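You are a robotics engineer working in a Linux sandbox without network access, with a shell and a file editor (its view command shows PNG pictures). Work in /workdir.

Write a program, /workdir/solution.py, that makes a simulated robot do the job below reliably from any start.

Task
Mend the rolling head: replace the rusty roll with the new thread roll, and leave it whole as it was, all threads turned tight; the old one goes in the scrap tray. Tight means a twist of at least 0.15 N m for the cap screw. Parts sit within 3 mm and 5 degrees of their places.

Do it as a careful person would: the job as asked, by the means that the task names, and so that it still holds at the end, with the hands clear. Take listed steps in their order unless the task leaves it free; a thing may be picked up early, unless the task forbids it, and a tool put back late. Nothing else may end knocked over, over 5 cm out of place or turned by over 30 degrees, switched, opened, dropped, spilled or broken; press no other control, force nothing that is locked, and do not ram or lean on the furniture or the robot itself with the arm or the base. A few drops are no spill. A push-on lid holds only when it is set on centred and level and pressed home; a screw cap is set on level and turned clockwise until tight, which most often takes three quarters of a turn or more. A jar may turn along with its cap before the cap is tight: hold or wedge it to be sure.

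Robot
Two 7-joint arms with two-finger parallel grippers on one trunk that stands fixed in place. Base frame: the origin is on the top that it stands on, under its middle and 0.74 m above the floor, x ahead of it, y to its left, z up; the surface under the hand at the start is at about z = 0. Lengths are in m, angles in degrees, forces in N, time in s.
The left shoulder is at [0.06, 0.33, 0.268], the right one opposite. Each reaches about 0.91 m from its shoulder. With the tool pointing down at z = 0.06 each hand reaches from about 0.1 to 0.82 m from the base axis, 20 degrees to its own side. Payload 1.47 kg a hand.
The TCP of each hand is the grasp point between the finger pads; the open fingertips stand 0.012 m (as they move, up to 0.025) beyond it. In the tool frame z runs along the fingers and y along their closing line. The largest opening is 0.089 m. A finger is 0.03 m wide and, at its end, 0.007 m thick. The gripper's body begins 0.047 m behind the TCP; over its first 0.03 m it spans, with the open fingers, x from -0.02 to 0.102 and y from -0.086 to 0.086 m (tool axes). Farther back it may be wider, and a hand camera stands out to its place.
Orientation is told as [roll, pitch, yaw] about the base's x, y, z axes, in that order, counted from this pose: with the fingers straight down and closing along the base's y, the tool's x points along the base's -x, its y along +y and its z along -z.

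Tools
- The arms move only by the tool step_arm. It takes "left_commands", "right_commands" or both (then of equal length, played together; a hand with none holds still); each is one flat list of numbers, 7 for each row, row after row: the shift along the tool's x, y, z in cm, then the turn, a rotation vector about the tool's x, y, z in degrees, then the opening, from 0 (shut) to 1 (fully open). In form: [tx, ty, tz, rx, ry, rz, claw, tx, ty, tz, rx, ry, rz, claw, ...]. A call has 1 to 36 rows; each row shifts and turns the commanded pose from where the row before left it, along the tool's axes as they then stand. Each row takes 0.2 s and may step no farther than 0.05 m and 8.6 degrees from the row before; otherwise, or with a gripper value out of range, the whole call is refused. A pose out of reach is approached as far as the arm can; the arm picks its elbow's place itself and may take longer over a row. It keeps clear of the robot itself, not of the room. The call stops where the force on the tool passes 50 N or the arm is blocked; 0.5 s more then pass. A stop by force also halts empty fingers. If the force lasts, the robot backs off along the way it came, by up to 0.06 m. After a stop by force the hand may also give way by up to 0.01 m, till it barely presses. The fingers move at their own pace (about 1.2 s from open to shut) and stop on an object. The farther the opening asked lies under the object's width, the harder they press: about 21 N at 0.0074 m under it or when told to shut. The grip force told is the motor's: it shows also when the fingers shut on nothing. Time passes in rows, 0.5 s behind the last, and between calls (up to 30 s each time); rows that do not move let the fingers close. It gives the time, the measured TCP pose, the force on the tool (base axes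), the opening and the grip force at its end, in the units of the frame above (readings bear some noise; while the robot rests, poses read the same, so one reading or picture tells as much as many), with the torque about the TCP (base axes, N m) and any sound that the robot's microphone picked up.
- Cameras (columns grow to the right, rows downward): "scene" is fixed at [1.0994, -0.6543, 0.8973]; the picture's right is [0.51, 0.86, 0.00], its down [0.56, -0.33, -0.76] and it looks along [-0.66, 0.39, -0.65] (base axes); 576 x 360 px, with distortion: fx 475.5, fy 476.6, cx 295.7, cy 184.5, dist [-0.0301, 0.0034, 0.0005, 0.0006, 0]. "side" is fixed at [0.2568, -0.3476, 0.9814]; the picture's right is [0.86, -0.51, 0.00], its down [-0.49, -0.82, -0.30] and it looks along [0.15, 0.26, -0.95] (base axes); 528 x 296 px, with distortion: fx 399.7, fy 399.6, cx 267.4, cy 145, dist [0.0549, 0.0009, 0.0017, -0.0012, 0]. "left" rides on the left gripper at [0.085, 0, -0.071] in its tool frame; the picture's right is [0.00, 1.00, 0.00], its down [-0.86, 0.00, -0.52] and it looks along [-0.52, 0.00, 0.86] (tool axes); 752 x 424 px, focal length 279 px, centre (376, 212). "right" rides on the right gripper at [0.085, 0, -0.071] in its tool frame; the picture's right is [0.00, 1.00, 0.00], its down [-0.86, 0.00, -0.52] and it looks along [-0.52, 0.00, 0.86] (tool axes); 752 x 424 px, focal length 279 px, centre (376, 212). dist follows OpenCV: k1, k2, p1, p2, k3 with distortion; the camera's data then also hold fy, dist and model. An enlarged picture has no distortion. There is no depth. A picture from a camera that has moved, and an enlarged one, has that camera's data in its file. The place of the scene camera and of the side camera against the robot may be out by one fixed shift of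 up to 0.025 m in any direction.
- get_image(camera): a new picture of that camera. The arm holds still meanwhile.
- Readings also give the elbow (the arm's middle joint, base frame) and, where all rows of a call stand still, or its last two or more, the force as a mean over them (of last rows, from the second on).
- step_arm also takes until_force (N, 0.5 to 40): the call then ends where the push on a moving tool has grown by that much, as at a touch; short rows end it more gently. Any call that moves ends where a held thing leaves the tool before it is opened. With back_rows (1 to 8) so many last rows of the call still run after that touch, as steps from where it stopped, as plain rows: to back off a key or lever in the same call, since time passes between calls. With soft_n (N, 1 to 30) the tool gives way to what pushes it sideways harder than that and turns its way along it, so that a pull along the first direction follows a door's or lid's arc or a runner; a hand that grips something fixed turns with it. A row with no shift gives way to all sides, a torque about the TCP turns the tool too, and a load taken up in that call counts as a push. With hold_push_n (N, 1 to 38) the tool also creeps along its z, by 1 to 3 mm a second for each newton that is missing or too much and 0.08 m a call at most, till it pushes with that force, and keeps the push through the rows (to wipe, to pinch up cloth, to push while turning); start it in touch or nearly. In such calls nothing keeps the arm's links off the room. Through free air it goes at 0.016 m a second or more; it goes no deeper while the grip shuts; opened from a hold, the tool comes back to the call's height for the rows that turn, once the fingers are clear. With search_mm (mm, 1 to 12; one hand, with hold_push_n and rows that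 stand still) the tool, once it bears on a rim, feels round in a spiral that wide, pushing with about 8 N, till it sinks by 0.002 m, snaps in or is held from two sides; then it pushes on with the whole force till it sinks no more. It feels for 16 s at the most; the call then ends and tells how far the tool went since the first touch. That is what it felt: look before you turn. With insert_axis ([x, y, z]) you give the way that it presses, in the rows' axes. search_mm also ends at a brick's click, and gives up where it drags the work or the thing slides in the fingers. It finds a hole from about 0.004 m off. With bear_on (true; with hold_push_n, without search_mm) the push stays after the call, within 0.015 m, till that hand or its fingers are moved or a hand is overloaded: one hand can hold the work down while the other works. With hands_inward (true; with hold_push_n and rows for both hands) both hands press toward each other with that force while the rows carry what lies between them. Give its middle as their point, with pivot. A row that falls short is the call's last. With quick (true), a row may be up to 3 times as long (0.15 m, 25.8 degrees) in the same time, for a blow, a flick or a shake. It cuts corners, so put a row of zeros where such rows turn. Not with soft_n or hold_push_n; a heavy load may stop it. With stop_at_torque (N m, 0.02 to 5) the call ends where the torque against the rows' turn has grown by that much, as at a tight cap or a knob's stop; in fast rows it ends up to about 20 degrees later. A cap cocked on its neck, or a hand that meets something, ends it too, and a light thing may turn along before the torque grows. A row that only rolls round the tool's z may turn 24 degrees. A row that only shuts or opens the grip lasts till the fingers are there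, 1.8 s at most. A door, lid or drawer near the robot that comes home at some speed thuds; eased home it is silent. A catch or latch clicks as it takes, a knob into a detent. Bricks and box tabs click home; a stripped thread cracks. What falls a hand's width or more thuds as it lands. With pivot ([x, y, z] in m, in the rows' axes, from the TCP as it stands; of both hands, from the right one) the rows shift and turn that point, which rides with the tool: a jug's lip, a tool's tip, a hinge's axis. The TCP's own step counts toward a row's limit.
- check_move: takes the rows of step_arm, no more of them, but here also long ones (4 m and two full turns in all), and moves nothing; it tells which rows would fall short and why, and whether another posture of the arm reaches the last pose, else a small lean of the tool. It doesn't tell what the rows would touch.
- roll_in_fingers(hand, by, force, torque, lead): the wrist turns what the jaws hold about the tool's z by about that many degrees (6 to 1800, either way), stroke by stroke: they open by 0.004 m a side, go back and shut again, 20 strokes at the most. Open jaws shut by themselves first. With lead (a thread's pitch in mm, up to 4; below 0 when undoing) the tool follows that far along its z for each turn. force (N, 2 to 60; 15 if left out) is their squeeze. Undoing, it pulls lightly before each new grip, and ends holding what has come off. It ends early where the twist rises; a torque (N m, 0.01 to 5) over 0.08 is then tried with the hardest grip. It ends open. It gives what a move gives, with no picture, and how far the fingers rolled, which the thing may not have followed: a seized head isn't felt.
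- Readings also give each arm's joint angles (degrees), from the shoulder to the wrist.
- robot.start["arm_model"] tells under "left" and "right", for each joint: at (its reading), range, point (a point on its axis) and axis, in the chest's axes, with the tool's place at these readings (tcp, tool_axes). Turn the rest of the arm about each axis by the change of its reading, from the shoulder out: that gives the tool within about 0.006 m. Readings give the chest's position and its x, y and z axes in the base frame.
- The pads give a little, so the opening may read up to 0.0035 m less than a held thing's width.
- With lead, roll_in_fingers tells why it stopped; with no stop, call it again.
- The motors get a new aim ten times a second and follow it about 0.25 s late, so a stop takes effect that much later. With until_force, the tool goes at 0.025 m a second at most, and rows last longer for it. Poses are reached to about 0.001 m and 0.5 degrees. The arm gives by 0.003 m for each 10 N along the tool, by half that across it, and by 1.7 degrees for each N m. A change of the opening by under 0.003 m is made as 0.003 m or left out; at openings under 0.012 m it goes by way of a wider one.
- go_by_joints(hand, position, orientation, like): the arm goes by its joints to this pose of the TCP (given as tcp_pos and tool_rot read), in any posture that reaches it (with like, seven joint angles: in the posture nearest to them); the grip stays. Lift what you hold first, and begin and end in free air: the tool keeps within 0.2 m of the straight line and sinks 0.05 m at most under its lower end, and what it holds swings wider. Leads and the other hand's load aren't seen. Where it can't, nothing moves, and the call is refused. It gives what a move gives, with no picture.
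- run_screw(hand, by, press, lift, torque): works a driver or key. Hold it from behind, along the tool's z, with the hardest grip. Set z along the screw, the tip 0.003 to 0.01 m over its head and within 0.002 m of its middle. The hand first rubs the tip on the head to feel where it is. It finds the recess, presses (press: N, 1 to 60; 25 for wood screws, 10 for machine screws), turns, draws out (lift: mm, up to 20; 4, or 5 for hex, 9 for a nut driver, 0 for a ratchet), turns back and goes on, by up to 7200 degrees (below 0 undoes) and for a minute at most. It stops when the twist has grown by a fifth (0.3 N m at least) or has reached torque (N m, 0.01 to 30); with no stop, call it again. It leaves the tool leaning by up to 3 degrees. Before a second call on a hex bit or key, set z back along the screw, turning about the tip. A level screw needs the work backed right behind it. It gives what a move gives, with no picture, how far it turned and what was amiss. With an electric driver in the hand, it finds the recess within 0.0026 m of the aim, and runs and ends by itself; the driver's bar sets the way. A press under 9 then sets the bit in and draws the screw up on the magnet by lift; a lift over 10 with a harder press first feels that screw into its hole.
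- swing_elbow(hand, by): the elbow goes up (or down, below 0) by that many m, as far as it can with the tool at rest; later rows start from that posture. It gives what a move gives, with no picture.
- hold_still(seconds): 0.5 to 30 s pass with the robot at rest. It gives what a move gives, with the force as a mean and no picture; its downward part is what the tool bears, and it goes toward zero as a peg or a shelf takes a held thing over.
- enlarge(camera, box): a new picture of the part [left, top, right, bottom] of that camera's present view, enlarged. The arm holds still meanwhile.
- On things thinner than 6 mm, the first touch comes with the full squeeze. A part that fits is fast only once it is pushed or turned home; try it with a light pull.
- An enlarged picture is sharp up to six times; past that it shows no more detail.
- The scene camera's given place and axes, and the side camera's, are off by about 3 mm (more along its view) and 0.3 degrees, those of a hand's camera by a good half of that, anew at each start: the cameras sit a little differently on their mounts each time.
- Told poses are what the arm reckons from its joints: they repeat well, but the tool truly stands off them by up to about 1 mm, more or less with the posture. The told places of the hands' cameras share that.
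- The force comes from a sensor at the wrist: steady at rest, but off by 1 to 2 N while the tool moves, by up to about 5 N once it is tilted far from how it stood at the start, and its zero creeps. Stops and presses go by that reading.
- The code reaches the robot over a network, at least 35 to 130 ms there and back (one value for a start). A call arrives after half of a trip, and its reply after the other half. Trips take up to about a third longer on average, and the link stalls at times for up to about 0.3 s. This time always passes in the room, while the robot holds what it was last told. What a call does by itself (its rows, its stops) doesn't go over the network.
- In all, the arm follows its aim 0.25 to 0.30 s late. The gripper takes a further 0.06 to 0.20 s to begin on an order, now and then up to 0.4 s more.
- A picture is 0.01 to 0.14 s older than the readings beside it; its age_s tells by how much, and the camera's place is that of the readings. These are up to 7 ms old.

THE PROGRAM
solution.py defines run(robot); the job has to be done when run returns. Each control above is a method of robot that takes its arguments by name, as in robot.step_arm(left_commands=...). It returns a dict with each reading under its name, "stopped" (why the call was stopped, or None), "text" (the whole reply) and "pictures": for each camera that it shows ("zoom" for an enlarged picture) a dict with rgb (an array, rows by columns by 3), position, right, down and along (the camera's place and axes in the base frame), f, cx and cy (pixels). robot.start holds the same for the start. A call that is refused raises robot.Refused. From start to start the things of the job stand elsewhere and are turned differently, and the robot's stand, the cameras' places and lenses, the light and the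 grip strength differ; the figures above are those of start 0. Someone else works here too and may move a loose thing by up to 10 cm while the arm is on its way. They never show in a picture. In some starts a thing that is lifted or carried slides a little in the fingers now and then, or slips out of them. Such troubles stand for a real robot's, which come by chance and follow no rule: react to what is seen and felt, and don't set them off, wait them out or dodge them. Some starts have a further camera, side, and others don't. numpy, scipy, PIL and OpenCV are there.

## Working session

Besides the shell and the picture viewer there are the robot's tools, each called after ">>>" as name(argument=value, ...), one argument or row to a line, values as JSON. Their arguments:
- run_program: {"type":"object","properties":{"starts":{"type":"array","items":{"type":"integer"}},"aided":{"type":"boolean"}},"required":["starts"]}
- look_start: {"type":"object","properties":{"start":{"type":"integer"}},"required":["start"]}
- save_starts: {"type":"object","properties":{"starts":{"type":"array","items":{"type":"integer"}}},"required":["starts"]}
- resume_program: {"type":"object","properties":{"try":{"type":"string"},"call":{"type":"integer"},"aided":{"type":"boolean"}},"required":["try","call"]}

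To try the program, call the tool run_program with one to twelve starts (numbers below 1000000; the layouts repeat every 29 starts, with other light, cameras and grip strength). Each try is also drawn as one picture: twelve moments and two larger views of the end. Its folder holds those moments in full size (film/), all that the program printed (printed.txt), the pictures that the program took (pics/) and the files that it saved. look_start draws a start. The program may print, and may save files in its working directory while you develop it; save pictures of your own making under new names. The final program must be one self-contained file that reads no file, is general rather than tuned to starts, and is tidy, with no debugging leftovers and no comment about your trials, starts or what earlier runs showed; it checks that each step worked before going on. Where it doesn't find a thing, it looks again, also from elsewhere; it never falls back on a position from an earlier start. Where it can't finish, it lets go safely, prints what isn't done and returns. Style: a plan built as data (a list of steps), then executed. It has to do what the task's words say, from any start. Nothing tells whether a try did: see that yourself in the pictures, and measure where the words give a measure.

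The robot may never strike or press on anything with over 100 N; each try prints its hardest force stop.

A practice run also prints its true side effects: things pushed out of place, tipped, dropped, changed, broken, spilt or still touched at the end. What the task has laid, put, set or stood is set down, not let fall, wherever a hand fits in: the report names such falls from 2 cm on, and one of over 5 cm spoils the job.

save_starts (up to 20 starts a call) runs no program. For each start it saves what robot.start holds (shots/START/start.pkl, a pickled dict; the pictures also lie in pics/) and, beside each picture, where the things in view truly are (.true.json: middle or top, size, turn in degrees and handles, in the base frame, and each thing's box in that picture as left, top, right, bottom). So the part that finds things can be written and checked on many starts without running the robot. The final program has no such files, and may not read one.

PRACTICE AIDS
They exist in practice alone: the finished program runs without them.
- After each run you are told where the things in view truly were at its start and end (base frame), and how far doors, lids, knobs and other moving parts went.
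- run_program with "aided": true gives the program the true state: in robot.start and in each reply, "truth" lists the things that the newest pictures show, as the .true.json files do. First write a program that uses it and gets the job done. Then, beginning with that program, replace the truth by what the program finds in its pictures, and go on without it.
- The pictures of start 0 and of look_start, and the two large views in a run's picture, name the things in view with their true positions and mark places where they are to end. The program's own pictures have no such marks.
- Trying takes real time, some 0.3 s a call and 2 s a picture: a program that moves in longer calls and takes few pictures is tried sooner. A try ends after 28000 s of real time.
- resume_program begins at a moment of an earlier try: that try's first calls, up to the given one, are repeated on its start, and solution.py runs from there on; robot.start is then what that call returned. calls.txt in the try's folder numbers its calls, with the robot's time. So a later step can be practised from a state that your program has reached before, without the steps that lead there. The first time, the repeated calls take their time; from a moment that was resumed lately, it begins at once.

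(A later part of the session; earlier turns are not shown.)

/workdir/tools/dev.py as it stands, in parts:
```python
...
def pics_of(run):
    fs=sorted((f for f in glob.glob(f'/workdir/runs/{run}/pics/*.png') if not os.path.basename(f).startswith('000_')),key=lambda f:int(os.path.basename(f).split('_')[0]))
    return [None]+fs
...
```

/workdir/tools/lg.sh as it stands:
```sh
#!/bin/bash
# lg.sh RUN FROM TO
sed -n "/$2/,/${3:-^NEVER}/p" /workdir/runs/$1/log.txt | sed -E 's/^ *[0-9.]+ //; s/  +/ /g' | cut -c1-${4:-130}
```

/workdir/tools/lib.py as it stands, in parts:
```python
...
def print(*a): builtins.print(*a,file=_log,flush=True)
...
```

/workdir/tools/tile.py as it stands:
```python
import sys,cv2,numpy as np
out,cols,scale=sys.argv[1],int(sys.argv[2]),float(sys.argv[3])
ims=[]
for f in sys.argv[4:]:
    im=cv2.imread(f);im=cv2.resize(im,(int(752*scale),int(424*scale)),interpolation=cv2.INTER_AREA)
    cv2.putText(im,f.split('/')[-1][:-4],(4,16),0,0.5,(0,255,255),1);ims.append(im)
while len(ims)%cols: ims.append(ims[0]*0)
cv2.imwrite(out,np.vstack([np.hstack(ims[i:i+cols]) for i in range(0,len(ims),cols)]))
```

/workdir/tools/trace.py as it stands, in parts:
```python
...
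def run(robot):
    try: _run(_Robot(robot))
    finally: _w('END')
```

>>> run_program(
  starts=[29,31,32,33,34,37,38,39,43,46,52,55],
  aided=true,
)

```text
start 29: the program ran to its end; ended at 567 s after 309 calls; force stops 0; side effects: none; picture: runs/021_start29/film.png
truly, at the start (base frame, m): thread roll middle [0.233, -0.257, 0.013], turned 141.0 degrees; bronze thrust washer middle [0.367, -0.199, 0.073], turned -45.0 degrees; thread roll middle [0.419, -0.185, 0.057], turned -45.0 degrees; bronze thrust washer middle [0.419, -0.185, 0.073], turned -45.0 degrees; thread roll middle [0.381, -0.147, 0.057], turned -45.0 degrees; bronze thrust washer middle [0.381, -0.147, 0.073], turned -45.0 degrees; front plate middle [0.383, -0.182, 0.089], turned -45.0 degrees; cap screw middle [0.367, -0.199, 0.082], turned -45.0 degrees; cap screw middle [0.419, -0.185, 0.082], turned -45.0 degrees; cap screw middle [0.381, -0.147, 0.082], turned -45.0 degrees; rusty roll middle [0.367, -0.199, 0.057], turned -45.0 degrees; scrap tray top [0.226, -0.005, 0.004], turned -47.0 degrees; tee handled hex key middle [0.555, -0.301, 0.058], turned -45.0 degrees; leaflet middle [0.615, -0.003, 0.133], turned -54.0 degrees; scrap tray middle [0.226, -0.005, 0.015], turned -47.0 degrees
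truly, at the end (base frame, m): thread roll middle [0.304, -0.328, 0.013], turned 103.0 degrees; bronze thrust washer middle [0.253, -0.173, 0.003], turned 67.0 degrees; thread roll middle [0.419, -0.185, 0.057], turned -45.0 degrees; bronze thrust washer middle [0.419, -0.185, 0.073], turned -45.0 degrees; thread roll middle [0.381, -0.147, 0.057], turned -45.0 degrees; bronze thrust washer middle [0.381, -0.147, 0.073], turned -45.0 degrees; front plate middle [0.366, -0.36, 0.013], turned 96.0 degrees; cap screw middle [0.335, -0.442, 0.011], turned -1.0 degrees; cap screw middle [0.35, -0.304, 0.006], turned 58.0 degrees; cap screw middle [0.518, -0.563, 0.006], turned -137.0 degrees; rusty roll middle [0.227, -0.006, 0.017], turned -47.0 degrees; scrap tray top [0.226, -0.005, 0.004], turned -47.0 degrees
Stopped: the new roll does not go onto its seat.  Not done: put the new roll on; put the washer on; put the front plate on; spin cap screw 1 in; spin cap screw 2 in; spin cap screw 3 in; tighten cap screw 1; tighten cap screw 2; tighten cap screw 3; put the hex key back; inspect the head; draw the hand back.

start 31: the program ran to its end; ended at 1054 s after 453 calls; force stops 0; side effects: none; picture: runs/021_start31/film.png
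truly, at the start (base frame, m): thread roll middle [0.217, 0.326, 0.013], turned -120.0 degrees; bronze thrust washer middle [0.296, 0.128, 0.073], turned -135.0 degrees; thread roll middle [0.31, 0.076, 0.057], turned -135.0 degrees; bronze thrust washer middle [0.31, 0.076, 0.073], turned -135.0 degrees; thread roll middle [0.348, 0.114, 0.057], turned -135.0 degrees; bronze thrust washer middle [0.348, 0.114, 0.073], turned -135.0 degrees; front plate middle [0.313, 0.111, 0.089], turned -135.0 degrees; cap screw middle [0.296, 0.128, 0.082], turned -135.0 degrees; cap screw middle [0.31, 0.076, 0.082], turned -135.0 degrees; cap screw middle [0.348, 0.114, 0.082], turned -135.0 degrees; rusty roll middle [0.296, 0.128, 0.057], turned -135.0 degrees; scrap tray top [0.443, 0.287, 0.004], turned -162.0 degrees; leaflet middle [0.574, 0.0, 0.133], turned -135.0 degrees; tee handled hex key middle [0.194, -0.06, 0.058], turned -135.0 degrees; scrap tray middle [0.443, 0.287, 0.015], turned -162.0 degrees
truly, at the end (base frame, m): thread roll middle [0.296, 0.128, 0.057], turned -163.0 degrees; bronze thrust washer middle [0.297, 0.128, 0.073], turned -135.0 degrees; thread roll middle [0.31, 0.076, 0.057], turned -135.0 degrees; bronze thrust washer middle [0.31, 0.076, 0.073], turned -135.0 degrees; thread roll middle [0.348, 0.114, 0.057], turned -135.0 degrees; bronze thrust washer middle [0.348, 0.114, 0.073], turned -135.0 degrees; front plate middle [0.313, 0.112, 0.089], turned -135.0 degrees; cap screw middle [0.296, 0.128, 0.082], turned 18.0 degrees; cap screw middle [0.31, 0.076, 0.082], turned 11.0 degrees; cap screw middle [0.348, 0.114, 0.082], turned 33.0 degrees; rusty roll middle [0.446, 0.287, 0.017], turned 18.0 degrees; scrap tray top [0.443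, 0.287, 0.004], turned -162.0 degrees
The rolling head is mended.

start 32: the program ran to its end; ended at 997 s after 417 calls; force stops 0; side effects: none; picture: runs/021_start32/film.png
truly, at the start (base frame, m): thread roll middle [0.157, -0.138, 0.013], turned -20.0 degrees; bronze thrust washer middle [0.367, -0.199, 0.073], turned -45.0 degrees; thread roll middle [0.419, -0.185, 0.057], turned -45.0 degrees; bronze thrust washer middle [0.419, -0.185, 0.073], turned -45.0 degrees; thread roll middle [0.381, -0.147, 0.057], turned -45.0 degrees; bronze thrust washer middle [0.381, -0.147, 0.073], turned -45.0 degrees; front plate middle [0.383, -0.182, 0.089], turned -45.0 degrees; cap screw middle [0.367, -0.199, 0.082], turned -45.0 degrees; cap screw middle [0.419, -0.185, 0.082], turned -45.0 degrees; cap screw middle [0.381, -0.147, 0.082], turned -45.0 degrees; rusty roll middle [0.367, -0.199, 0.057], turned -45.0 degrees; scrap tray top [0.242, 0.012, 0.004], turned 136.0 degrees; tee handled hex key middle [0.555, -0.301, 0.058], turned -45.0 degrees; leaflet middle [0.592, -0.047, 0.133], turned -51.0 degrees; scrap tray middle [0.242, 0.012, 0.015], turned 136.0 degrees
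truly, at the end (base frame, m): thread roll middle [0.367, -0.199, 0.057], turned -37.0 degrees; bronze thrust washer middle [0.367, -0.199, 0.073], turned -53.0 degrees; thread roll middle [0.419, -0.185, 0.057], turned -45.0 degrees; bronze thrust washer middle [0.419, -0.185, 0.073], turned -45.0 degrees; thread roll middle [0.381, -0.147, 0.057], turned -45.0 degrees; bronze thrust washer middle [0.381, -0.147, 0.073], turned -45.0 degrees; front plate middle [0.384, -0.182, 0.089], turned -45.0 degrees; cap screw middle [0.367, -0.199, 0.082], turned 106.0 degrees; cap screw middle [0.419, -0.185, 0.082], turned 101.0 degrees; cap screw middle [0.381, -0.147, 0.082], turned 105.0 degrees; rusty roll middle [0.242, 0.015, 0.017], turned -40.0 degrees; scrap tray top [0.242, 0.012, 0.004], turned 136.0 degrees
The rolling head is mended.

start 33: the program ran to its end; ended at 896 s after 362 calls; force stops 0; side effects: none; picture: runs/021_start33/film.png
truly, at the start (base frame, m): thread roll middle [0.326, 0.192, 0.013], turned 141.0 degrees; thread roll middle [0.239, 0.005, 0.057], turned -135.0 degrees; thread roll middle [0.277, 0.043, 0.057], turned -135.0 degrees; bronze thrust washer middle [0.277, 0.043, 0.073], turned -135.0 degrees; front plate middle [0.242, 0.041, 0.089], turned -135.0 degrees; cap screw middle [0.226, 0.057, 0.082], turned -135.0 degrees; cap screw middle [0.239, 0.005, 0.082], turned -135.0 degrees; cap screw middle [0.277, 0.043, 0.082], turned -135.0 degrees; rusty roll middle [0.226, 0.057, 0.057], turned -135.0 degrees; scrap tray top [0.466, 0.162, 0.004], turned -135.0 degrees; leaflet middle [0.481, -0.07, 0.133], turned -136.0 degrees; scrap tray middle [0.466, 0.162, 0.015], turned -135.0 degrees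; tee handled hex key middle [0.124, -0.131, 0.058], turned -135.0 degrees
truly, at the end (base frame, m): thread roll middle [0.225, 0.057, 0.057], turned 63.0 degrees; thread roll middle [0.239, 0.005, 0.057], turned -135.0 degrees; bronze thrust washer middle [0.239, 0.005, 0.073], turned -135.0 degrees; thread roll middle [0.277, 0.043, 0.057], turned -135.0 degrees; bronze thrust washer middle [0.277, 0.043, 0.073], turned -135.0 degrees; front plate middle [0.242, 0.041, 0.089], turned -135.0 degrees; cap screw middle [0.226, 0.057, 0.082], turned 14.0 degrees; cap screw middle [0.239, 0.005, 0.082], turned 41.0 degrees; cap screw middle [0.277, 0.043, 0.082], turned 45.0 degrees; rusty roll middle [0.468, 0.163, 0.017], turned -135.0 degrees; scrap tray top [0.466, 0.162, 0.004], turned -135.0 degrees
Stopped: the hex key has dropped.  Not done: tighten cap screw 1; tighten cap screw 2; tighten cap screw 3; put the hex key back; inspect the head; draw the hand back.

start 34: the program ran to its end; ended at 970 s after 418 calls; force stops 0; side effects: none; picture: runs/021_start34/film.png
truly, at the start (base frame, m): thread roll middle [0.179, -0.081, 0.013], turned -135.0 degrees; bronze thrust washer middle [0.367, -0.199, 0.073], turned -45.0 degrees; thread roll middle [0.419, -0.185, 0.057], turned -45.0 degrees; bronze thrust washer middle [0.419, -0.185, 0.073], turned -45.0 degrees; thread roll middle [0.381, -0.147, 0.057], turned -45.0 degrees; bronze thrust washer middle [0.381, -0.147, 0.073], turned -45.0 degrees; front plate middle [0.383, -0.182, 0.089], turned -45.0 degrees; cap screw middle [0.367, -0.199, 0.082], turned -45.0 degrees; cap screw middle [0.419, -0.185, 0.082], turned -45.0 degrees; cap screw middle [0.381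, -0.147, 0.082], turned -45.0 degrees; rusty roll middle [0.367, -0.199, 0.057], turned -45.0 degrees; scrap tray top [0.299, -0.028, 0.004], turned -72.0 degrees; leaflet middle [0.573, 0.063, 0.133], turned -49.0 degrees; tee handled hex key middle [0.555, -0.301, 0.058], turned -45.0 degrees; scrap tray middle [0.299, -0.028, 0.015], turned -72.0 degrees
truly, at the end (base frame, m): thread roll middle [0.367, -0.199, 0.057], turned -125.0 degrees; bronze thrust washer middle [0.367, -0.199, 0.073], turned -45.0 degrees; thread roll middle [0.419, -0.185, 0.057], turned -45.0 degrees; bronze thrust washer middle [0.419, -0.185, 0.073], turned -45.0 degrees; thread roll middle [0.381, -0.147, 0.057], turned -45.0 degrees; bronze thrust washer middle [0.381, -0.147, 0.073], turned -45.0 degrees; front plate middle [0.384, -0.182, 0.089], turned -45.0 degrees; cap screw middle [0.367, -0.199, 0.082], turned 98.0 degrees; cap screw middle [0.419, -0.185, 0.082], turned 111.0 degrees; cap screw middle [0.381, -0.147, 0.082], turned 30.0 degrees; rusty roll middle [0.3, -0.027, 0.017], turned -71.0 degrees; scrap tray top [0.299, -0.028, 0.004], turned -72.0 degrees
The rolling head is mended.

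start 37: the program ran to its end; ended at 970 s after 385 calls; force stops 0; side effects: none; picture: runs/021_start37/film.png
truly, at the start (base frame, m): thread roll middle [0.362, 0.318, 0.013], turned -173.0 degrees; bronze thrust washer middle [0.296, 0.199, 0.073], turned -135.0 degrees; thread roll middle [0.31, 0.147, 0.057], turned -135.0 degrees; bronze thrust washer middle [0.31, 0.147, 0.073], turned -135.0 degrees; thread roll middle [0.348, 0.185, 0.057], turned -135.0 degrees; bronze thrust washer middle [0.348, 0.185, 0.073], turned -135.0 degrees; front plate middle [0.313, 0.182, 0.089], turned -135.0 degrees; cap screw middle [0.296, 0.199, 0.082], turned -135.0 degrees; cap screw middle [0.31, 0.147, 0.082], turned -135.0 degrees; cap screw middle [0.348, 0.185, 0.082], turned -135.0 degrees; rusty roll middle [0.296, 0.199, 0.057], turned -135.0 degrees; scrap tray top [0.55, 0.279, 0.004], turned -155.0 degrees; leaflet middle [0.412, -0.092, 0.133], turned -151.0 degrees; tee handled hex key middle [0.194, 0.011, 0.058], turned -135.0 degrees
truly, at the end (base frame, m): thread roll middle [0.296, 0.199, 0.057], turned 55.0 degrees; bronze thrust washer middle [0.297, 0.199, 0.073], turned -135.0 degrees; thread roll middle [0.31, 0.147, 0.057], turned -135.0 degrees; bronze thrust washer middle [0.31, 0.147, 0.073], turned -135.0 degrees; thread roll middle [0.348, 0.185, 0.057], turned -135.0 degrees; bronze thrust washer middle [0.348, 0.185, 0.073], turned -135.0 degrees; front plate middle [0.313, 0.182, 0.089], turned -136.0 degrees; cap screw middle [0.296, 0.199, 0.082], turned 23.0 degrees; cap screw middle [0.31, 0.147, 0.082], turned 17.0 degrees; cap screw middle [0.348, 0.185, 0.082], turned 18.0 degrees; rusty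 roll middle [0.552, 0.28, 0.017], turned -155.0 degrees; scrap tray top [0.55, 0.279, 0.004], turned -155.0 degrees
Stopped: the hex key has dropped.  Not done: tighten cap screw 1; tighten cap screw 2; tighten cap screw 3; put the hex key back; inspect the head; draw the hand back.

start 38: the program ran to its end; ended at 971 s after 429 calls; force stops 0; side effects: none; picture: runs/021_start38/film.png
truly, at the start (base frame, m): thread roll middle [0.036, -0.128, 0.013], turned -88.0 degrees; bronze thrust washer middle [0.169, -0.15, 0.073], turned -90.0 degrees; thread roll middle [0.215, -0.177, 0.057], turned -90.0 degrees; thread roll middle [0.215, -0.123, 0.057], turned -90.0 degrees; front plate middle [0.192, -0.15, 0.089], turned -90.0 degrees; cap screw middle [0.169, -0.15, 0.082], turned -90.0 degrees; cap screw middle [0.215, -0.123, 0.082], turned -90.0 degrees; rusty roll middle [0.169, -0.15, 0.057], turned -90.0 degrees; scrap tray top [0.169, 0.093, 0.004], turned -58.0 degrees; leaflet middle [0.508, -0.097, 0.133], turned -92.0 degrees; tee handled hex key middle [0.23, -0.355, 0.058], turned -90.0 degrees; scrap tray middle [0.169, 0.093, 0.015], turned -58.0 degrees
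truly, at the end (base frame, m): thread roll middle [0.169, -0.15, 0.057], turned 85.0 degrees; bronze thrust washer middle [0.169, -0.15, 0.073], turned -90.0 degrees; thread roll middle [0.215, -0.177, 0.057], turned -90.0 degrees; bronze thrust washer middle [0.215, -0.177, 0.073], turned -90.0 degrees; thread roll middle [0.215, -0.123, 0.057], turned -90.0 degrees; bronze thrust washer middle [0.215, -0.123, 0.073], turned -90.0 degrees; front plate middle [0.193, -0.15, 0.089], turned -90.0 degrees; cap screw middle [0.169, -0.15, 0.082], turned 32.0 degrees; cap screw middle [0.216, -0.177, 0.082], turned 32.0 degrees; cap screw middle [0.216, -0.123, 0.082], turned 27.0 degrees; rusty roll middle [0.168, 0.094, 0.017], turned -58.0 degrees; scrap tray top [0.169, 0.093, 0.004], turned -58.0 degrees
The rolling head is mended.

start 39: the program ran to its end; ended at 1001 s after 421 calls; force stops 0; side effects: none; picture: runs/021_start39/film.png
truly, at the start (base frame, m): thread roll middle [0.333, 0.257, 0.013], turned 72.0 degrees; bronze thrust washer middle [0.296, 0.128, 0.073], turned -135.0 degrees; thread roll middle [0.31, 0.076, 0.057], turned -135.0 degrees; bronze thrust washer middle [0.31, 0.076, 0.073], turned -135.0 degrees; thread roll middle [0.348, 0.114, 0.057], turned -135.0 degrees; bronze thrust washer middle [0.348, 0.114, 0.073], turned -135.0 degrees; front plate middle [0.313, 0.111, 0.089], turned -135.0 degrees; cap screw middle [0.296, 0.128, 0.082], turned -135.0 degrees; cap screw middle [0.31, 0.076, 0.082], turned -135.0 degrees; cap screw middle [0.348, 0.114, 0.082], turned -135.0 degrees; rusty roll middle [0.296, 0.128, 0.057], turned -135.0 degrees; scrap tray top [0.49, 0.226, 0.004], turned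 -131.0 degrees; leaflet middle [0.57, -0.031, 0.133], turned -137.0 degrees; scrap tray middle [0.49, 0.226, 0.015], turned -131.0 degrees; tee handled hex key middle [0.194, -0.06, 0.058], turned -135.0 degrees
truly, at the end (base frame, m): thread roll middle [0.297, 0.128, 0.057], turned -48.0 degrees; bronze thrust washer middle [0.296, 0.128, 0.073], turned -130.0 degrees; thread roll middle [0.31, 0.076, 0.057], turned -135.0 degrees; bronze thrust washer middle [0.31, 0.076, 0.073], turned -135.0 degrees; thread roll middle [0.348, 0.114, 0.057], turned -135.0 degrees; bronze thrust washer middle [0.348, 0.114, 0.073], turned -135.0 degrees; front plate middle [0.313, 0.111, 0.089], turned -135.0 degrees; cap screw middle [0.296, 0.128, 0.082], turned 10.0 degrees; cap screw middle [0.31, 0.076, 0.082], turned 19.0 degrees; cap screw middle [0.348, 0.114, 0.082], turned -15.0 degrees; rusty roll middle [0.492, 0.226, 0.017], turned -130.0 degrees; scrap tray top [0.49, 0.226, 0.004], turned -131.0 degrees
The rolling head is mended.

start 43: the program ran to its end; ended at 989 s after 442 calls; force stops 0; side effects: none; picture: runs/021_start43/film.png
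truly, at the start (base frame, m): thread roll middle [0.148, -0.211, 0.013], turned -78.0 degrees; bronze thrust washer middle [0.296, -0.128, 0.073], turned -45.0 degrees; thread roll middle [0.348, -0.114, 0.057], turned -45.0 degrees; bronze thrust washer middle [0.348, -0.114, 0.073], turned -45.0 degrees; thread roll middle [0.31, -0.076, 0.057], turned -45.0 degrees; bronze thrust washer middle [0.31, -0.076, 0.073], turned -45.0 degrees; front plate middle [0.313, -0.112, 0.089], turned -45.0 degrees; cap screw middle [0.296, -0.128, 0.082], turned -45.0 degrees; cap screw middle [0.348, -0.114, 0.082], turned -45.0 degrees; cap screw middle [0.31, -0.076, 0.082], turned -45.0 degrees; rusty roll middle [0.296, -0.128, 0.057], turned -45.0 degrees; scrap tray top [0.155, 0.111, 0.004], turned -66.0 degrees; leaflet middle [0.563, -0.02, 0.133], turned -59.0 degrees; tee handled hex key middle [0.484, -0.23, 0.058], turned -45.0 degrees
truly, at the end (base frame, m): thread roll middle [0.296, -0.128, 0.057], turned -77.0 degrees; bronze thrust washer middle [0.297, -0.128, 0.073], turned -45.0 degrees; thread roll middle [0.348, -0.114, 0.057], turned -45.0 degrees; bronze thrust washer middle [0.348, -0.114, 0.073], turned -45.0 degrees; thread roll middle [0.31, -0.076, 0.057], turned -45.0 degrees; bronze thrust washer middle [0.31, -0.076, 0.073], turned -45.0 degrees; front plate middle [0.313, -0.112, 0.089], turned -45.0 degrees; cap screw middle [0.296, -0.128, 0.082], turned 138.0 degrees; cap screw middle [0.348, -0.114, 0.082], turned 103.0 degrees; cap screw middle [0.31, -0.076, 0.082], turned 120.0 degrees; rusty roll middle [0.152, 0.112, 0.017], turned -66.0 degrees; scrap tray top [0.155, 0.111, 0.004], turned -66.0 degrees
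The rolling head is mended.

start 46: the program ran to its end; ended at 465 s after 201 calls; force stops 0; side effects: none; picture: runs/021_start46/film.png
truly, at the start (base frame, m): thread roll middle [0.438, 0.117, 0.013], turned -94.0 degrees; bronze thrust washer middle [0.296, 0.128, 0.073], turned -135.0 degrees; thread roll middle [0.31, 0.076, 0.057], turned -135.0 degrees; bronze thrust washer middle [0.31, 0.076, 0.073], turned -135.0 degrees; thread roll middle [0.348, 0.114, 0.057], turned -135.0 degrees; bronze thrust washer middle [0.348, 0.114, 0.073], turned -135.0 degrees; front plate middle [0.313, 0.111, 0.089], turned -135.0 degrees; cap screw middle [0.296, 0.128, 0.082], turned -135.0 degrees; cap screw middle [0.31, 0.076, 0.082], turned -135.0 degrees; cap screw middle [0.348, 0.114, 0.082], turned -135.0 degrees; rusty roll middle [0.296, 0.128, 0.057], turned -135.0 degrees; scrap tray top [0.55, 0.247, 0.004], turned -106.0 degrees; leaflet middle [0.547, -0.054, 0.133], turned -141.0 degrees; tee handled hex key middle [0.194, -0.06, 0.058], turned -135.0 degrees; scrap tray middle [0.55, 0.247, 0.015], turned -106.0 degrees
truly, at the end (base frame, m): thread roll middle [0.438, 0.117, 0.013], turned -94.0 degrees; thread roll middle [0.31, 0.076, 0.057], turned -135.0 degrees; bronze thrust washer middle [0.31, 0.076, 0.073], turned -135.0 degrees; thread roll middle [0.348, 0.114, 0.057], turned -135.0 degrees; bronze thrust washer middle [0.348, 0.114, 0.073], turned -135.0 degrees; front plate middle [0.313, 0.111, 0.089], turned -135.0 degrees; cap screw middle [0.296, 0.128, 0.089], turned 36.0 degrees; cap screw middle [0.31, 0.076, 0.089], turned 37.0 degrees; cap screw middle [0.348, 0.114, 0.089], turned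 -65.0 degrees; rusty roll middle [0.296, 0.128, 0.057], turned -135.0 degrees; scrap tray top [0.55, 0.247, 0.004], turned -106.0 degrees
Stopped: the washer cannot be picked up.  Not done: lay the washer aside; put the rusty roll in the scrap tray; put the new roll on; put the washer on; put the front plate on; spin cap screw 1 in; spin cap screw 2 in; spin cap screw 3 in; tighten cap screw 1; tighten cap screw 2; tighten cap screw 3; put the hex key back; inspect the head; draw the hand back.

start 52: the program ran to its end; ended at 1006 s after 424 calls; force stops 0; side effects: none; picture: runs/021_start52/film.png
truly, at the start (base frame, m): thread roll middle [0.073, -0.122, 0.013], turned 68.0 degrees; thread roll middle [0.215, -0.177, 0.057], turned -90.0 degrees; bronze thrust washer middle [0.215, -0.177, 0.073], turned -90.0 degrees; thread roll middle [0.215, -0.123, 0.057], turned -90.0 degrees; bronze thrust washer middle [0.215, -0.123, 0.073], turned -90.0 degrees; front plate middle [0.192, -0.15, 0.089], turned -90.0 degrees; cap screw middle [0.169, -0.15, 0.082], turned -90.0 degrees; cap screw middle [0.216, -0.177, 0.082], turned -90.0 degrees; cap screw middle [0.215, -0.123, 0.082], turned -90.0 degrees; rusty roll middle [0.169, -0.15, 0.057], turned -90.0 degrees; scrap tray top [0.189, 0.069, 0.004], turned -99.0 degrees; leaflet middle [0.502, -0.075, 0.133], turned -91.0 degrees; tee handled hex key middle [0.23, -0.355, 0.058], turned -90.0 degrees; scrap tray middle [0.189, 0.069, 0.015], turned -99.0 degrees
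truly, at the end (base frame, m): thread roll middle [0.169, -0.15, 0.057], turned -109.0 degrees; thread roll middle [0.215, -0.177, 0.057], turned -90.0 degrees; bronze thrust washer middle [0.215, -0.177, 0.073], turned -90.0 degrees; thread roll middle [0.215, -0.123, 0.057], turned -90.0 degrees; bronze thrust washer middle [0.215, -0.123, 0.073], turned -90.0 degrees; front plate middle [0.192, -0.15, 0.089], turned -90.0 degrees; cap screw middle [0.169, -0.15, 0.082], turned 69.0 degrees; cap screw middle [0.216, -0.177, 0.082], turned 58.0 degrees; cap screw middle [0.215, -0.123, 0.082], turned 61.0 degrees; rusty roll middle [0.188, 0.072, 0.017], turned -100.0 degrees; scrap tray top [0.189, 0.069, 0.004], turned -99.0 degrees
The rolling head is mended.

start 55: the program ran to its end; ended at 1019 s after 436 calls; force stops 0; side effects: none; picture: runs/021_start55/film.png
truly, at the start (base frame, m): thread roll middle [0.262, 0.252, 0.013], turned -74.0 degrees; bronze thrust washer middle [0.226, 0.057, 0.073], turned -135.0 degrees; thread roll middle [0.239, 0.005, 0.057], turned -135.0 degrees; bronze thrust washer middle [0.239, 0.005, 0.073], turned -135.0 degrees; thread roll middle [0.277, 0.043, 0.057], turned -135.0 degrees; bronze thrust washer middle [0.277, 0.043, 0.073], turned -135.0 degrees; front plate middle [0.242, 0.041, 0.089], turned -135.0 degrees; cap screw middle [0.226, 0.057, 0.082], turned -135.0 degrees; cap screw middle [0.239, 0.005, 0.082], turned -135.0 degrees; cap screw middle [0.277, 0.043, 0.082], turned -135.0 degrees; rusty roll middle [0.226, 0.057, 0.057], turned -135.0 degrees; scrap tray top [0.427, 0.117, 0.004], turned -148.0 degrees; leaflet middle [0.532, -0.086, 0.133], turned -127.0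 degrees; tee handled hex key middle [0.124, -0.131, 0.058], turned -135.0 degrees; scrap tray middle [0.427, 0.117, 0.015], turned -148.0 degrees
truly, at the end (base frame, m): thread roll middle [0.225, 0.057, 0.057], turned -97.0 degrees; bronze thrust washer middle [0.226, 0.057, 0.073], turned -147.0 degrees; thread roll middle [0.239, 0.005, 0.057], turned -135.0 degrees; bronze thrust washer middle [0.239, 0.005, 0.073], turned -135.0 degrees; thread roll middle [0.277, 0.043, 0.057], turned -135.0 degrees; bronze thrust washer middle [0.277, 0.043, 0.073], turned -135.0 degrees; front plate middle [0.242, 0.041, 0.089], turned -135.0 degrees; cap screw middle [0.226, 0.057, 0.082], turned 18.0 degrees; cap screw middle [0.239, 0.005, 0.082], turned -152.0 degrees; cap screw middle [0.277, 0.043, 0.082], turned -16.0 degrees; rusty roll middle [0.429, 0.116, 0.017], turned 32.0 degrees; scrap tray top [0.427, 0.117, 0.004], turned -148.0 degrees
Stopped: the arm does not draw back.  Not done: draw the hand back.
```

```bash
cd /workdir; tools/lg.sh 021_start29 "== lift the front" "END" 150 | grep -v "^#[0-9]* \(choose\|sighting\)" | head -60; echo ======; tools/lg.sh 021_start46 "== lift the front" "END" 150 | head -30
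```

```text
#116 == lift the front plate off
#116 > try_to_take front_plate
#121 feel [382.5 -181.9 113.3] miss [-0.3 0.1 -0.5] dF [-0.1 0.6 -0.2] gap 32.9
#123 feel [382.5 -181.9 132.3] miss [0.1 -0.2 -0.3] dF [-0.3 -0.4 -2.7] gap 26.0
#124 measure -> True front plate [8.8 -0.0 11.7 -0.0 -0.3] q0.81 pic16 err [-8.5 1.7 -0.7] tilt 0
#124 try_to_take -> True 
#124 == lay the front plate aside
#124 > set_aside 
#124 > try_to_set_down P([354.0 -346.0 0.0],225.3)
#127 ! step_arm heard: thud, thud | stopped in row 7 (right hand): the held thing left the tool; the commanded pose is now the measured one
#127 try_to_set_down -> False 
#127 == lay the washer aside
#127 > try_to_take washer
#132 feel [366.6 -197.9 96.1] miss [0.3 0.4 0.1] dF [ 0.1 -0.1 -0.4] gap 36.9
#134 feel [366.6 -197.9 116.1] miss [-0.4 0.2 0.3] dF [ 0.4 0.3 -0.8] gap 30.1
#135 truth front plate [362.0 -357.0 13.0] tilt 180 pic17
#135 measure -> True washer [-0.9 -0.1 21.0 -0.3 -0.0] q0.91 pic17 err [0.5 1.5 -0.6] tilt 0
#135 try_to_take -> True 
#135 > set_aside 
#135 > try_to_set_down P([242.0 -170.0 0.0],225.3)
#138 ! step_arm heard: thud | stopped in row 16 (right hand): the held thing left the tool; the commanded pose is now the measured one
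#138 try_to_set_down -> False 
#138 == put the rusty roll in the scrap tray
#138 > try_to_take rusty_roll
#143 feel [366.6 -197.9 70.6] miss [-0.4 0.0 0.3] dF [-0.3 0.4 0. ] gap 53.3
#145 feel [366.6 -197.9 116.6] miss [-0.4 0.0 0.1] dF [-0.1 0.4 -2.7] gap 45.9
#146 truth bronze thrus [253.0 -173.0 3.0] tilt 0 pic18
#146 truth bronze thrus [419.0 -185.0 73.0] tilt 0 pic18
#146 truth bronze thrus [381.0 -147.0 73.0] tilt 0 pic18
#146 measure -> True rusty roll [1.5 -0.1 0.8 -1.8 -0.0] q0.54 pic18 err [-0.7 0.8 -0.1] tilt 0
#146 try_to_take -> True 
#146 > find_tray 
#150 fit_oblong scrap_tray,[223.7 -5.3 270.0] -> P([225.8 -3.7 0.0],133.0) 
#150 find_tray -> P([225.8 -3.7 4.0],133.0) 
#151 measure -> True rusty roll [1.3 -0.3 0.6 0.3 -0.0] q0.67 pic20 err [-0.6 0.6 0.1] tilt 0
#151 > try_to_set_down P([225.8 -3.7 4.0],133.0),(scrap_tray)
#154 measure -> True rusty roll [1.0 -0.1 0.8 0.1 -0.0] q0.72 pic21 err [-0.3 0.8 -0.3] tilt 0
#156 feel [225.1 -4.4 42.9] miss [0.0 -1.1 -0.4] dF [-0.4 -0.1 0.2] gap 45.9
#157 measure -> True rusty roll [1.0 -0.1 0.8 -0.2 -0.0] q0.81 pic22 err [0.2 1.8 0.7] tilt 1
#158 feel [225.1 -4.4 29.3] miss [0.3 -0.2 2.2] dF [-0.1 -2.8 7.2] gap 45.9
#158 lower [225.8 -3.7 4.0],223,0.012 -> 0.0006672 
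#160 try_to_set_down -> True 
#160 > find_tray 
#164 fit_oblong scrap_tray,[225.8 -3.7 270.0] -> P([225.8 -3.6 0.0],132.5) 
#164 find_tray -> P([225.8 -3.6 4.0],132.5) 
#165 is_scrapped -> True 
#165 == put the new roll on
#165 > try_to_take new_roll
#171 fit_standing new_roll,[233.0 -261.0 0.0],0.008 -> P([232.4 -258.8 0.0],-0.0) q0.77 pic26 true [233.0 -257.0 0.0] tilt 0
#172 ! step_arm right hand out of reach, approached as far as the arm can: row 1 (row 1: the arm would meet the robot's body; short by 0.011 m and 0.0
#173 ! step_arm right hand out of reach, approached as far as the arm can: row 1 (row 1: the arm would meet the robot's body; short by 0.004 m and 0.0
#173 feel [232.4 -258.8 26.6] miss [-0.1 -2.1 62.8] dF [ 0.2 0. -0.2] gap 60.5
#175 try_to_take -> False 
#175 > try_to_take new_roll
#181 fit_standing new_roll,[233.0 -261.0 0.0],0.008 -> P([232.5 -259.0 0.0],0.0) q0.77 pic28 true [233.0 -257.0 0.0] tilt 0
#182 ! step_arm right hand out of reach, approached as far as the arm can: row 1 (row 1: the arm would meet the robot's body; short by 0.01 m and 0.0 
#183 ! step_arm right hand out of reach, approached as far as the arm can: row 1 (row 1: the arm would meet the robot's body; short by 0.004 m and 0.0
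#183 feel [232.5 -259.0 26.6] miss [0.1 -1.0 62.7] dF [ 0.2 0.4 -0.2] gap 60.5
#185 try_to_take -> False 
#185 > try_to_take new_roll
======
#118 == lift the front plate off
#118 > try_to_take front_plate
#119 choose_grip front_plate -> (134.9,0) 
#123 feel [312.5 112.1 113.3] miss [0.7 -0.5 0.1] dF [-0.4 0.2 0.1] gap 32.3
#125 feel [312.5 112.1 132.3] miss [0.4 0.0 -0.4] dF [-0.1 -0.1 -3. ] gap 25.8
#126 measure -> True front plate [7.4 -0.1 11.4 0.8 -0.0] q0.80 pic16 err [-7.3 0.1 -0.5] tilt 0
#126 try_to_take -> True 
#126 == lay the front plate aside
#126 > set_aside 
#126 > try_to_set_down P([338.0 278.0 0.0],134.9)
#128 ! step_arm stopped in row 2 (left hand): the held thing left the tool; the commanded pose is now the measured one
#128 try_to_set_down -> False 
#128 == lay the washer aside
#128 > try_to_take washer
#129 choose_grip washer -> (134.9,0) 
#133 ! step_arm stopped in row 4 (left hand): the force on the tool changed by as much as was asked; the commanded pose now lies on the row's line, as
#133 feel [296.6 128.0 96.1] miss [-0.1 -0.5 12.7] dF [-0.3 -0.2 0.5] gap 36.7
#135 try_to_take -> False 
#135 > try_to_take washer
#136 choose_grip washer -> (134.9,0) 
#140 ! step_arm stopped in row 4 (left hand): the force on the tool changed by as much as was asked; the commanded pose now lies on the row's line, as
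#140 feel [296.6 128.0 96.1] miss [0.3 0.4 12.6] dF [ 0. -0.4 0.4] gap 36.7
#142 try_to_take -> False 
#142 > try_to_take washer
#143 choose_grip washer -> (134.9,0) 
#147 ! step_arm stopped in row 4 (left hand): the force on the tool changed by as much as was asked; the commanded pose now lies on the row's line, as
#147 feel [296.6 128.0 96.1] miss [-0.3 -0.1 12.7] dF [-1.1 0.1 1.3] gap 36.7
#149 try_to_take -> False 
#149 > try_to_take washer
#150 choose_grip washer -> (134.9,0) 
```

```bash
cd /workdir; for s in 33 37; do tools/lg.sh 021_start$s "== tighten cap screw 1" "END" 150; done; tools/lg.sh 021_start55 "== draw the hand" "END" 400; grep -c "left the tool" runs/021*/log.txt
```

```text
#345 == tighten cap screw 1
#345 > take_key 
#349 fit_oblong hex_key,[118.3 -131.7 0.0] -> P([123.7 -132.9 0.0],-135.9) 
#353 fit_oblong hex_key,[123.7 -132.9 0.0] -> P([122.3 -132.5 0.0],-135.1) 
#355 feel [122.3 -132.5 99.0] miss [-0.4 -0.0 -0.9] dF [-0.3 -0.1 -0.1] gap 39.6
#357 feel [122.3 -132.5 149.0] miss [-0.1 0.6 0.0] dF [-0.1 0.2 -0.6] gap 17.7
#359 ! step_arm heard: thud | stopped in row 15 (left hand): the held thing left the tool; the commanded pose is now the measured one
#362 END
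#358 == tighten cap screw 1
#358 > take_key 
#362 fit_oblong hex_key,[190.2 12.7 0.0] -> P([195.4 12.5 0.0],-136.2) 
#366 fit_oblong hex_key,[195.4 12.5 0.0] -> P([193.9 10.8 0.0],-135.3) 
#368 feel [193.9 10.8 99.0] miss [-0.0 0.4 0.4] dF [ 0.2 -0.2 0.2] gap 40.5
#370 feel [193.9 10.8 149.0] miss [-0.2 0.2 0.3] dF [ 0.1 0.1 -1.2] gap 17.7
#373 measure -> True hex key [-0.5 0.0 3.1 0.2 0.0] q1.00 pic52 err [0.7 0.4 -0.3] tilt 0
#373 > try_key 0,-1,0
#374 ! step_arm heard: thud | stopped in row 4 (left hand): the held thing left the tool; the commanded pose is now the measured one
#376 feel [296.7 199.1 197.1] miss [-0.3 -0.1 -0.6] dF [-0.3 -0.1 0.2] gap 0.0
#378 twist 0.000 dF [0. 0. 0.3] z 189.8 gap 0.0
#380 feel [296.3 198.2 209.9] miss [0.8 0.7 0.2] dF [-0.1 -0.1 0.7] gap 0.0
#380 try_key -> False 
#385 END
#432 == draw the hand back
#436 END
runs/021_start29/log.txt:2
runs/021_start31/log.txt:0
runs/021_start32/log.txt:1
runs/021_start33/log.txt:1
runs/021_start34/log.txt:0
runs/021_start37/log.txt:1
runs/021_start38/log.txt:0
runs/021_start39/log.txt:1
runs/021_start43/log.txt:0
runs/021_start46/log.txt:1
runs/021_start52/log.txt:0
runs/021_start55/log.txt:0
```

```bash
cd /workdir; for s in 32 39; do grep -B3 -A6 "left the tool" runs/021_start$s/log.txt | sed -E 's/^ *[0-9.]+ //; s/  +/ /g' | cut -c1-140; echo; done; for d in runs/020* runs/021*; do echo -n "$d: "; sed -n '/== spin cap screw 1/,/== tighten/p' $d/log.txt | grep twist | awk '{if ($4>0.08) printf "%s ", $4}'; echo; done; tail -5 runs/021_start55/calls.txt | cut -c1-250; python3 tools/tile.py view/t.png 3 0.55 $(ls runs/021_start33/film/*.png | tail -1) $(ls runs/021_start37/film/*.png | tail -1) $(ls runs/021_start55/film/*.png | tail -1); ls runs/021_start33/film
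```

```text
#141 try_to_take -> True 
#141 > set_aside 
#141 > try_to_set_down P([242.0 -170.0 0.0],225.0)
#144 ! step_arm heard: thud | stopped in row 16 (right hand): the held thing left the tool; the commanded pose is now the measured one
#144 try_to_set_down -> False 
#144 == put the rusty roll in the scrap tray
#144 > try_to_take rusty_roll
#145 choose_grip rusty_roll -> (225,0) 
#149 feel [367.3 -198.6 70.6] miss [0.0 -0.3 -0.7] dF [ 0. -0.2 -0.2] gap 53.2
#151 feel [367.3 -198.6 116.6] miss [0.3 -0.3 -0.8] dF [-0.2 0.1 -3.2] gap 45.9

#144 try_to_take -> True 
#144 > set_aside 
#144 > try_to_set_down P([466.0 94.0 0.0],135.0)
#147 ! step_arm heard: thud | stopped in row 7 (left hand): the held thing left the tool; the commanded pose is now the measured one
#147 try_to_set_down -> False 
#147 == put the rusty roll in the scrap tray
#147 > try_to_take rusty_roll
#148 choose_grip rusty_roll -> (135,0) 
#152 feel [296.4 127.7 70.6] miss [0.1 0.1 0.7] dF [0.1 0. 0. ] gap 52.8
#154 feel [296.4 127.7 116.6] miss [0.2 -0.0 -0.5] dF [ 0.2 0.1 -2.9] gap 45.9

runs/020_start1: 
runs/020_start11: 0.090 0.095 0.088 
runs/020_start13: 0.109 0.112 
runs/020_start14: 0.081 
runs/020_start18: 0.081 0.090 0.081 
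runs/020_start21: 
runs/020_start22: 
runs/020_start7: 0.091 0.096 0.111 0.107 0.135 0.118 0.131 
runs/021_start29: 
runs/021_start31: 
runs/021_start32: 0.091 0.081 0.093 
runs/021_start33: 0.094 0.085 0.098 0.106 0.099 0.163 0.135 
runs/021_start34: 0.087 0.096 0.120 0.152 0.158 
runs/021_start37: 
runs/021_start38: 0.165 0.211 0.176 0.173 0.222 0.256 
runs/021_start39: 0.082 0.085 0.184 0.204 
runs/021_start43: 0.174 0.205 0.088 0.128 0.102 0.139 0.088 0.091 
runs/021_start46: 
runs/021_start52: 
runs/021_start55: 0.226 0.205 
432 1011.6 s enlarge
433 1013.5 s step_arm
434 1016.3 s step_arm
435 1017.1 s step_arm
436 1018.7 s step_arm
00_0s.png
01_23s.png
02_73s.png
03_111s.png
04_151s.png
05_219s.png
06_282s.png
07_395s.png
08_489s.png
09_610s.png
10_848s.png
11_896s.png
```

```bash
cd /workdir; for d in runs/020_start1 runs/021_start37 runs/021_start38 runs/021_start31; do echo "$d: "; sed -n '/== spin cap screw 1/,/== tighten/p' $d/log.txt | grep -E "twist|fit_rise" | awk '/twist/{printf "%d ", $4*1000; g=$NF} /fit_rise/{print "gap",g,"rise",$5}'; done; grep -h "fit_head" runs/021_start29/log.txt
```

```text
runs/020_start1: 
-23 7 -10 -8 -11 10 -25 16 -8 -2 4 -8 -4 0 -31 -24 -17 54 57 61 67 52 67 70 78 gap 13.2 rise -0.001092
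-21 -26 -23 -33 -30 -12 -17 -24 -21 -32 -21 -27 -33 -14 -33 -27 -14 23 32 58 57 39 60 60 35 gap 13.2 rise -0.001686
13 24 8 -5 6 29 24 32 25 24 30 1 17 -5 -1 22 20 26 29 -15 35 36 43 41 14 gap 12.7 rise -0.0009316
runs/021_start37: 
15 7 4 -8 -14 -8 1 -12 -10 2 -26 -19 5 10 -19 -11 12 -13 -1 -1 8 -6 -7 -66 13 gap 12.7 rise -8.841e-05
-22 5 -7 -18 7 3 -9 3 -28 -35 -21 11 -24 -11 0 -4 -20 10 19 47 -26 52 34 26 66 gap 13.1 rise 1.749e-05
6 4 9 -1 14 4 18 -4 10 4 8 20 17 0 8 30 -2 59 69 67 35 64 26 78 66 gap 13.1 rise -0.0001477
runs/021_start38: 
14 15 9 -5 7 15 15 7 19 9 -2 8 13 14 22 -4 14 165 211 gap 12.5 rise -0.0003939
6 18 9 -17 6 2 -12 -15 0 14 2 2 -5 -17 -17 3 -18 176 173 gap 12.5 rise 3.659e-06
15 -15 15 15 6 1 -14 11 15 9 -11 -19 14 -8 4 -17 9 222 256 gap 12.0 rise -0.000894
runs/021_start31: 
20 19 13 -4 -9 18 18 10 29 18 28 21 32 27 25 25 8 44 26 37 36 29 28 37 68 gap 12.9 rise 0.0001865
4 5 -7 -15 -9 3 -15 -7 -1 4 4 -3 -19 -25 -1 11 -4 55 51 58 50 39 46 69 76 gap 13.3 rise 0.0003517
9 3 -11 -3 -11 -4 -3 -18 -18 -2 -2 9 -14 -17 7 1 -23 -54 -95 -66 -131 -75 -68 79 -55 gap 11.8 rise 3.196e-05
  56.8 #32  fit_head  -> (P([388.4 -175.9 0.0],105.3),[-0.6 -0.7 -0.4]) 
```

View /workdir/view/t.png

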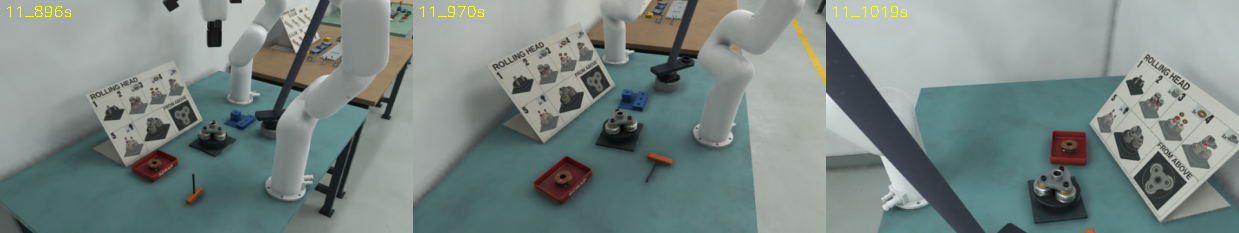

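```bash
cd /workdir; python3 - <<'E'
import cv2,glob,numpy as np
o=[]
for s,(x,y) in ((33,(0.47,0.8)),(37,(0.59,0.72))):
    im=cv2.imread(sorted(glob.glob(f'runs/021_start{s}/film/*.png'))[-1]);h,w=im.shape[:2]
    c=im[int(y*h)-50:int(y*h)+50,int(x*w)-70:int(x*w)+70];o.append(cv2.resize(c,None,fx=4,fy=4,interpolation=cv2.INTER_CUBIC))
cv2.imwrite('view/t.png',np.hstack(o))
E
for d in runs/020* runs/021*; do echo -n "$(sed -n '/== undo cap screw 1/,/== lift/p' $d/log.txt | grep -c '> spin') "; done; tools/lg.sh 021_start29 "fit_standing new_roll" END 200 | sed -n '12,60p' | grep -v "feel\|choose\|sighting" | head -30
```

```text
3 3 3 3 3 3 3 3 3 3 3 3 3 3 3 3 3 3 3 3 #185 try_to_take -> False 
#185 > try_to_take new_roll
#191 fit_standing new_roll,[233.6 -261.6 0.0],0.008 -> P([232.6 -258.5 0.0],-0.0) q0.80 pic30 true [233.0 -257.0 0.0] tilt 0
#192 ! step_arm right hand out of reach, approached as far as the arm can: row 1 (row 1: the arm would meet the robot's body; short by 0.01 m and 0.0 degrees)
#193 ! step_arm right hand out of reach, approached as far as the arm can: row 1 (row 1: the arm would meet the robot's body; short by 0.004 m and 0.0 degrees)
#195 try_to_take -> False 
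#195 > try_to_take new_roll
#201 fit_standing new_roll,[233.0 -261.0 0.0],0.008 -> P([232.4 -258.7 0.0],0.0) q0.80 pic32 true [233.0 -257.0 0.0] tilt 0
#206 measure -> True new roll [1.1 0.2 -0.4 0.6 0.0] q0.88 pic33 err [-2.7 1.5 1.2] tilt 0
#206 try_to_take -> True 
#210 measure -> True new roll [1.1 -0.0 -0.2 0.7 0.0] q0.81 pic34 err [-1.8 -2.5 2.5] tilt 1
#213 measure -> True new roll [1.2 -0.1 -0.3 0.7 0.0] q0.84 pic35 err [-1.5 -2.4 1.7] tilt 1
#214 ! step_arm stopped in row 4 (right hand): the force on the tool changed by as much as was asked; the commanded pose now lies on the row's line, as far along as the tool got
#214 lower [366.6 -197.9 44.0],225.3,0.044,(0.033) -> 0.03835 
#219 measure -> True new roll [0.9 -0.2 -0.4 1.1 -0.0] q0.82 pic36 err [-1.6 -2.2 2.4] tilt 1
#222 measure -> True new roll [0.8 -0.1 -0.5 0.9 -0.0] q0.84 pic37 err [-1.3 -3.0 2.6] tilt 1
#223 ! step_arm stopped in row 4 (right hand): the force on the tool changed by as much as was asked; the commanded pose now lies on the row's line, as far along as the tool got
#223 lower [366.0 -197.4 44.0],225.3,0.044,(0.033) -> 0.03886 
#228 measure -> True new roll [0.7 -0.2 -0.5 1.2 -0.0] q0.82 pic38 err [-1.2 -2.1 2.4] tilt 0
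#231 measure -> True new roll [0.9 -0.0 -0.5 1.3 -0.0] q0.84 pic39 err [-2.0 -3.5 2.4] tilt 0
#232 ! step_arm stopped in row 4 (right hand): the force on the tool changed by as much as was asked; the commanded pose now lies on the row's line, as far along as the tool got
#232 lower [366.7 -198.7 44.0],225.3,0.044,(0.033) -> 0.03856 
#237 measure -> True new roll [0.7 -0.2 -0.6 1.3 -0.0] q0.82 pic40 err [-0.9 -2.7 2.1] tilt 1
#240 measure -> True new roll [0.8 -0.2 -0.6 1.3 -0.0] q0.83 pic41 err [-1.6 -2.0 2.2] tilt 1
#241 ! step_arm stopped in row 4 (right hand): the force on the tool changed by as much as was asked; the commanded pose now lies on the row's line, as far along as the tool got
#241 lower [367.1 -197.3 44.0],225.3,0.044,(0.033) -> 0.03879 
#246 measure -> True new roll [0.4 -0.3 -0.7 1.6 -0.0] q0.82 pic42 err [-0.8 -2.2 2.1] tilt 0
#249 measure -> True new roll [0.6 -0.2 -0.7 1.7 -0.0] q0.85 pic43 err [-1.4 -3.0 1.9] tilt 0
```

View /workdir/view/t.png

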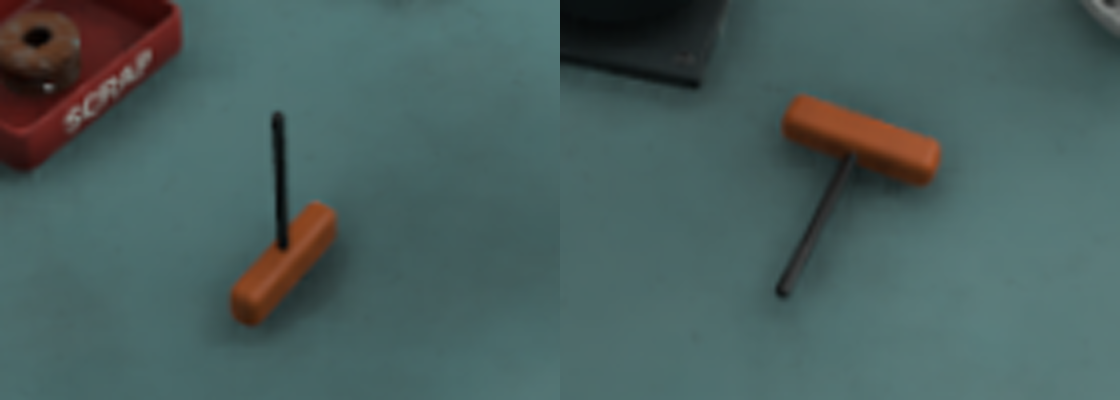

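```bash
cd /workdir; ls runs/021_start29/film; python3 - <<'E'
exec(open('tools/dev.py').read())
p=pics_of('021_start29'); import subprocess
f=sorted(glob.glob('runs/021_start29/film/*.png'))
subprocess.run(['python3','tools/tile.py','view/t.png','3','0.6',f[5],f[8],f[9],f[10],p[18],p[35]])
print(open(p[35][:-4]+'.json').read()[:600])
E
grep "fit_rise" runs/021_start29/log.txt | head -3
```

```text
00_0s.png
01_24s.png
02_47s.png
03_83s.png
04_120s.png
05_157s.png
06_192s.png
07_252s.png
08_319s.png
09_400s.png
10_468s.png
11_567s.png
{"position": [0.4263, -0.1385, 0.1825], "right": [0.7068, -0.7074, -0.0002], "down": [-0.5996, -0.5992, 0.5306], "along": [-0.3755, -0.3749, -0.8477], "f": 563.6, "cx": 372.0, "cy": 73.5, "age_s": 0.03}
 161.9 #60  fit_rise  -> 0.00807 q0.71 pic13
 266.7 #88  fit_rise  -> 0.007278 q0.79 pic14
 367.3 #116  fit_rise  -> 0.0067 q0.94 pic15
```

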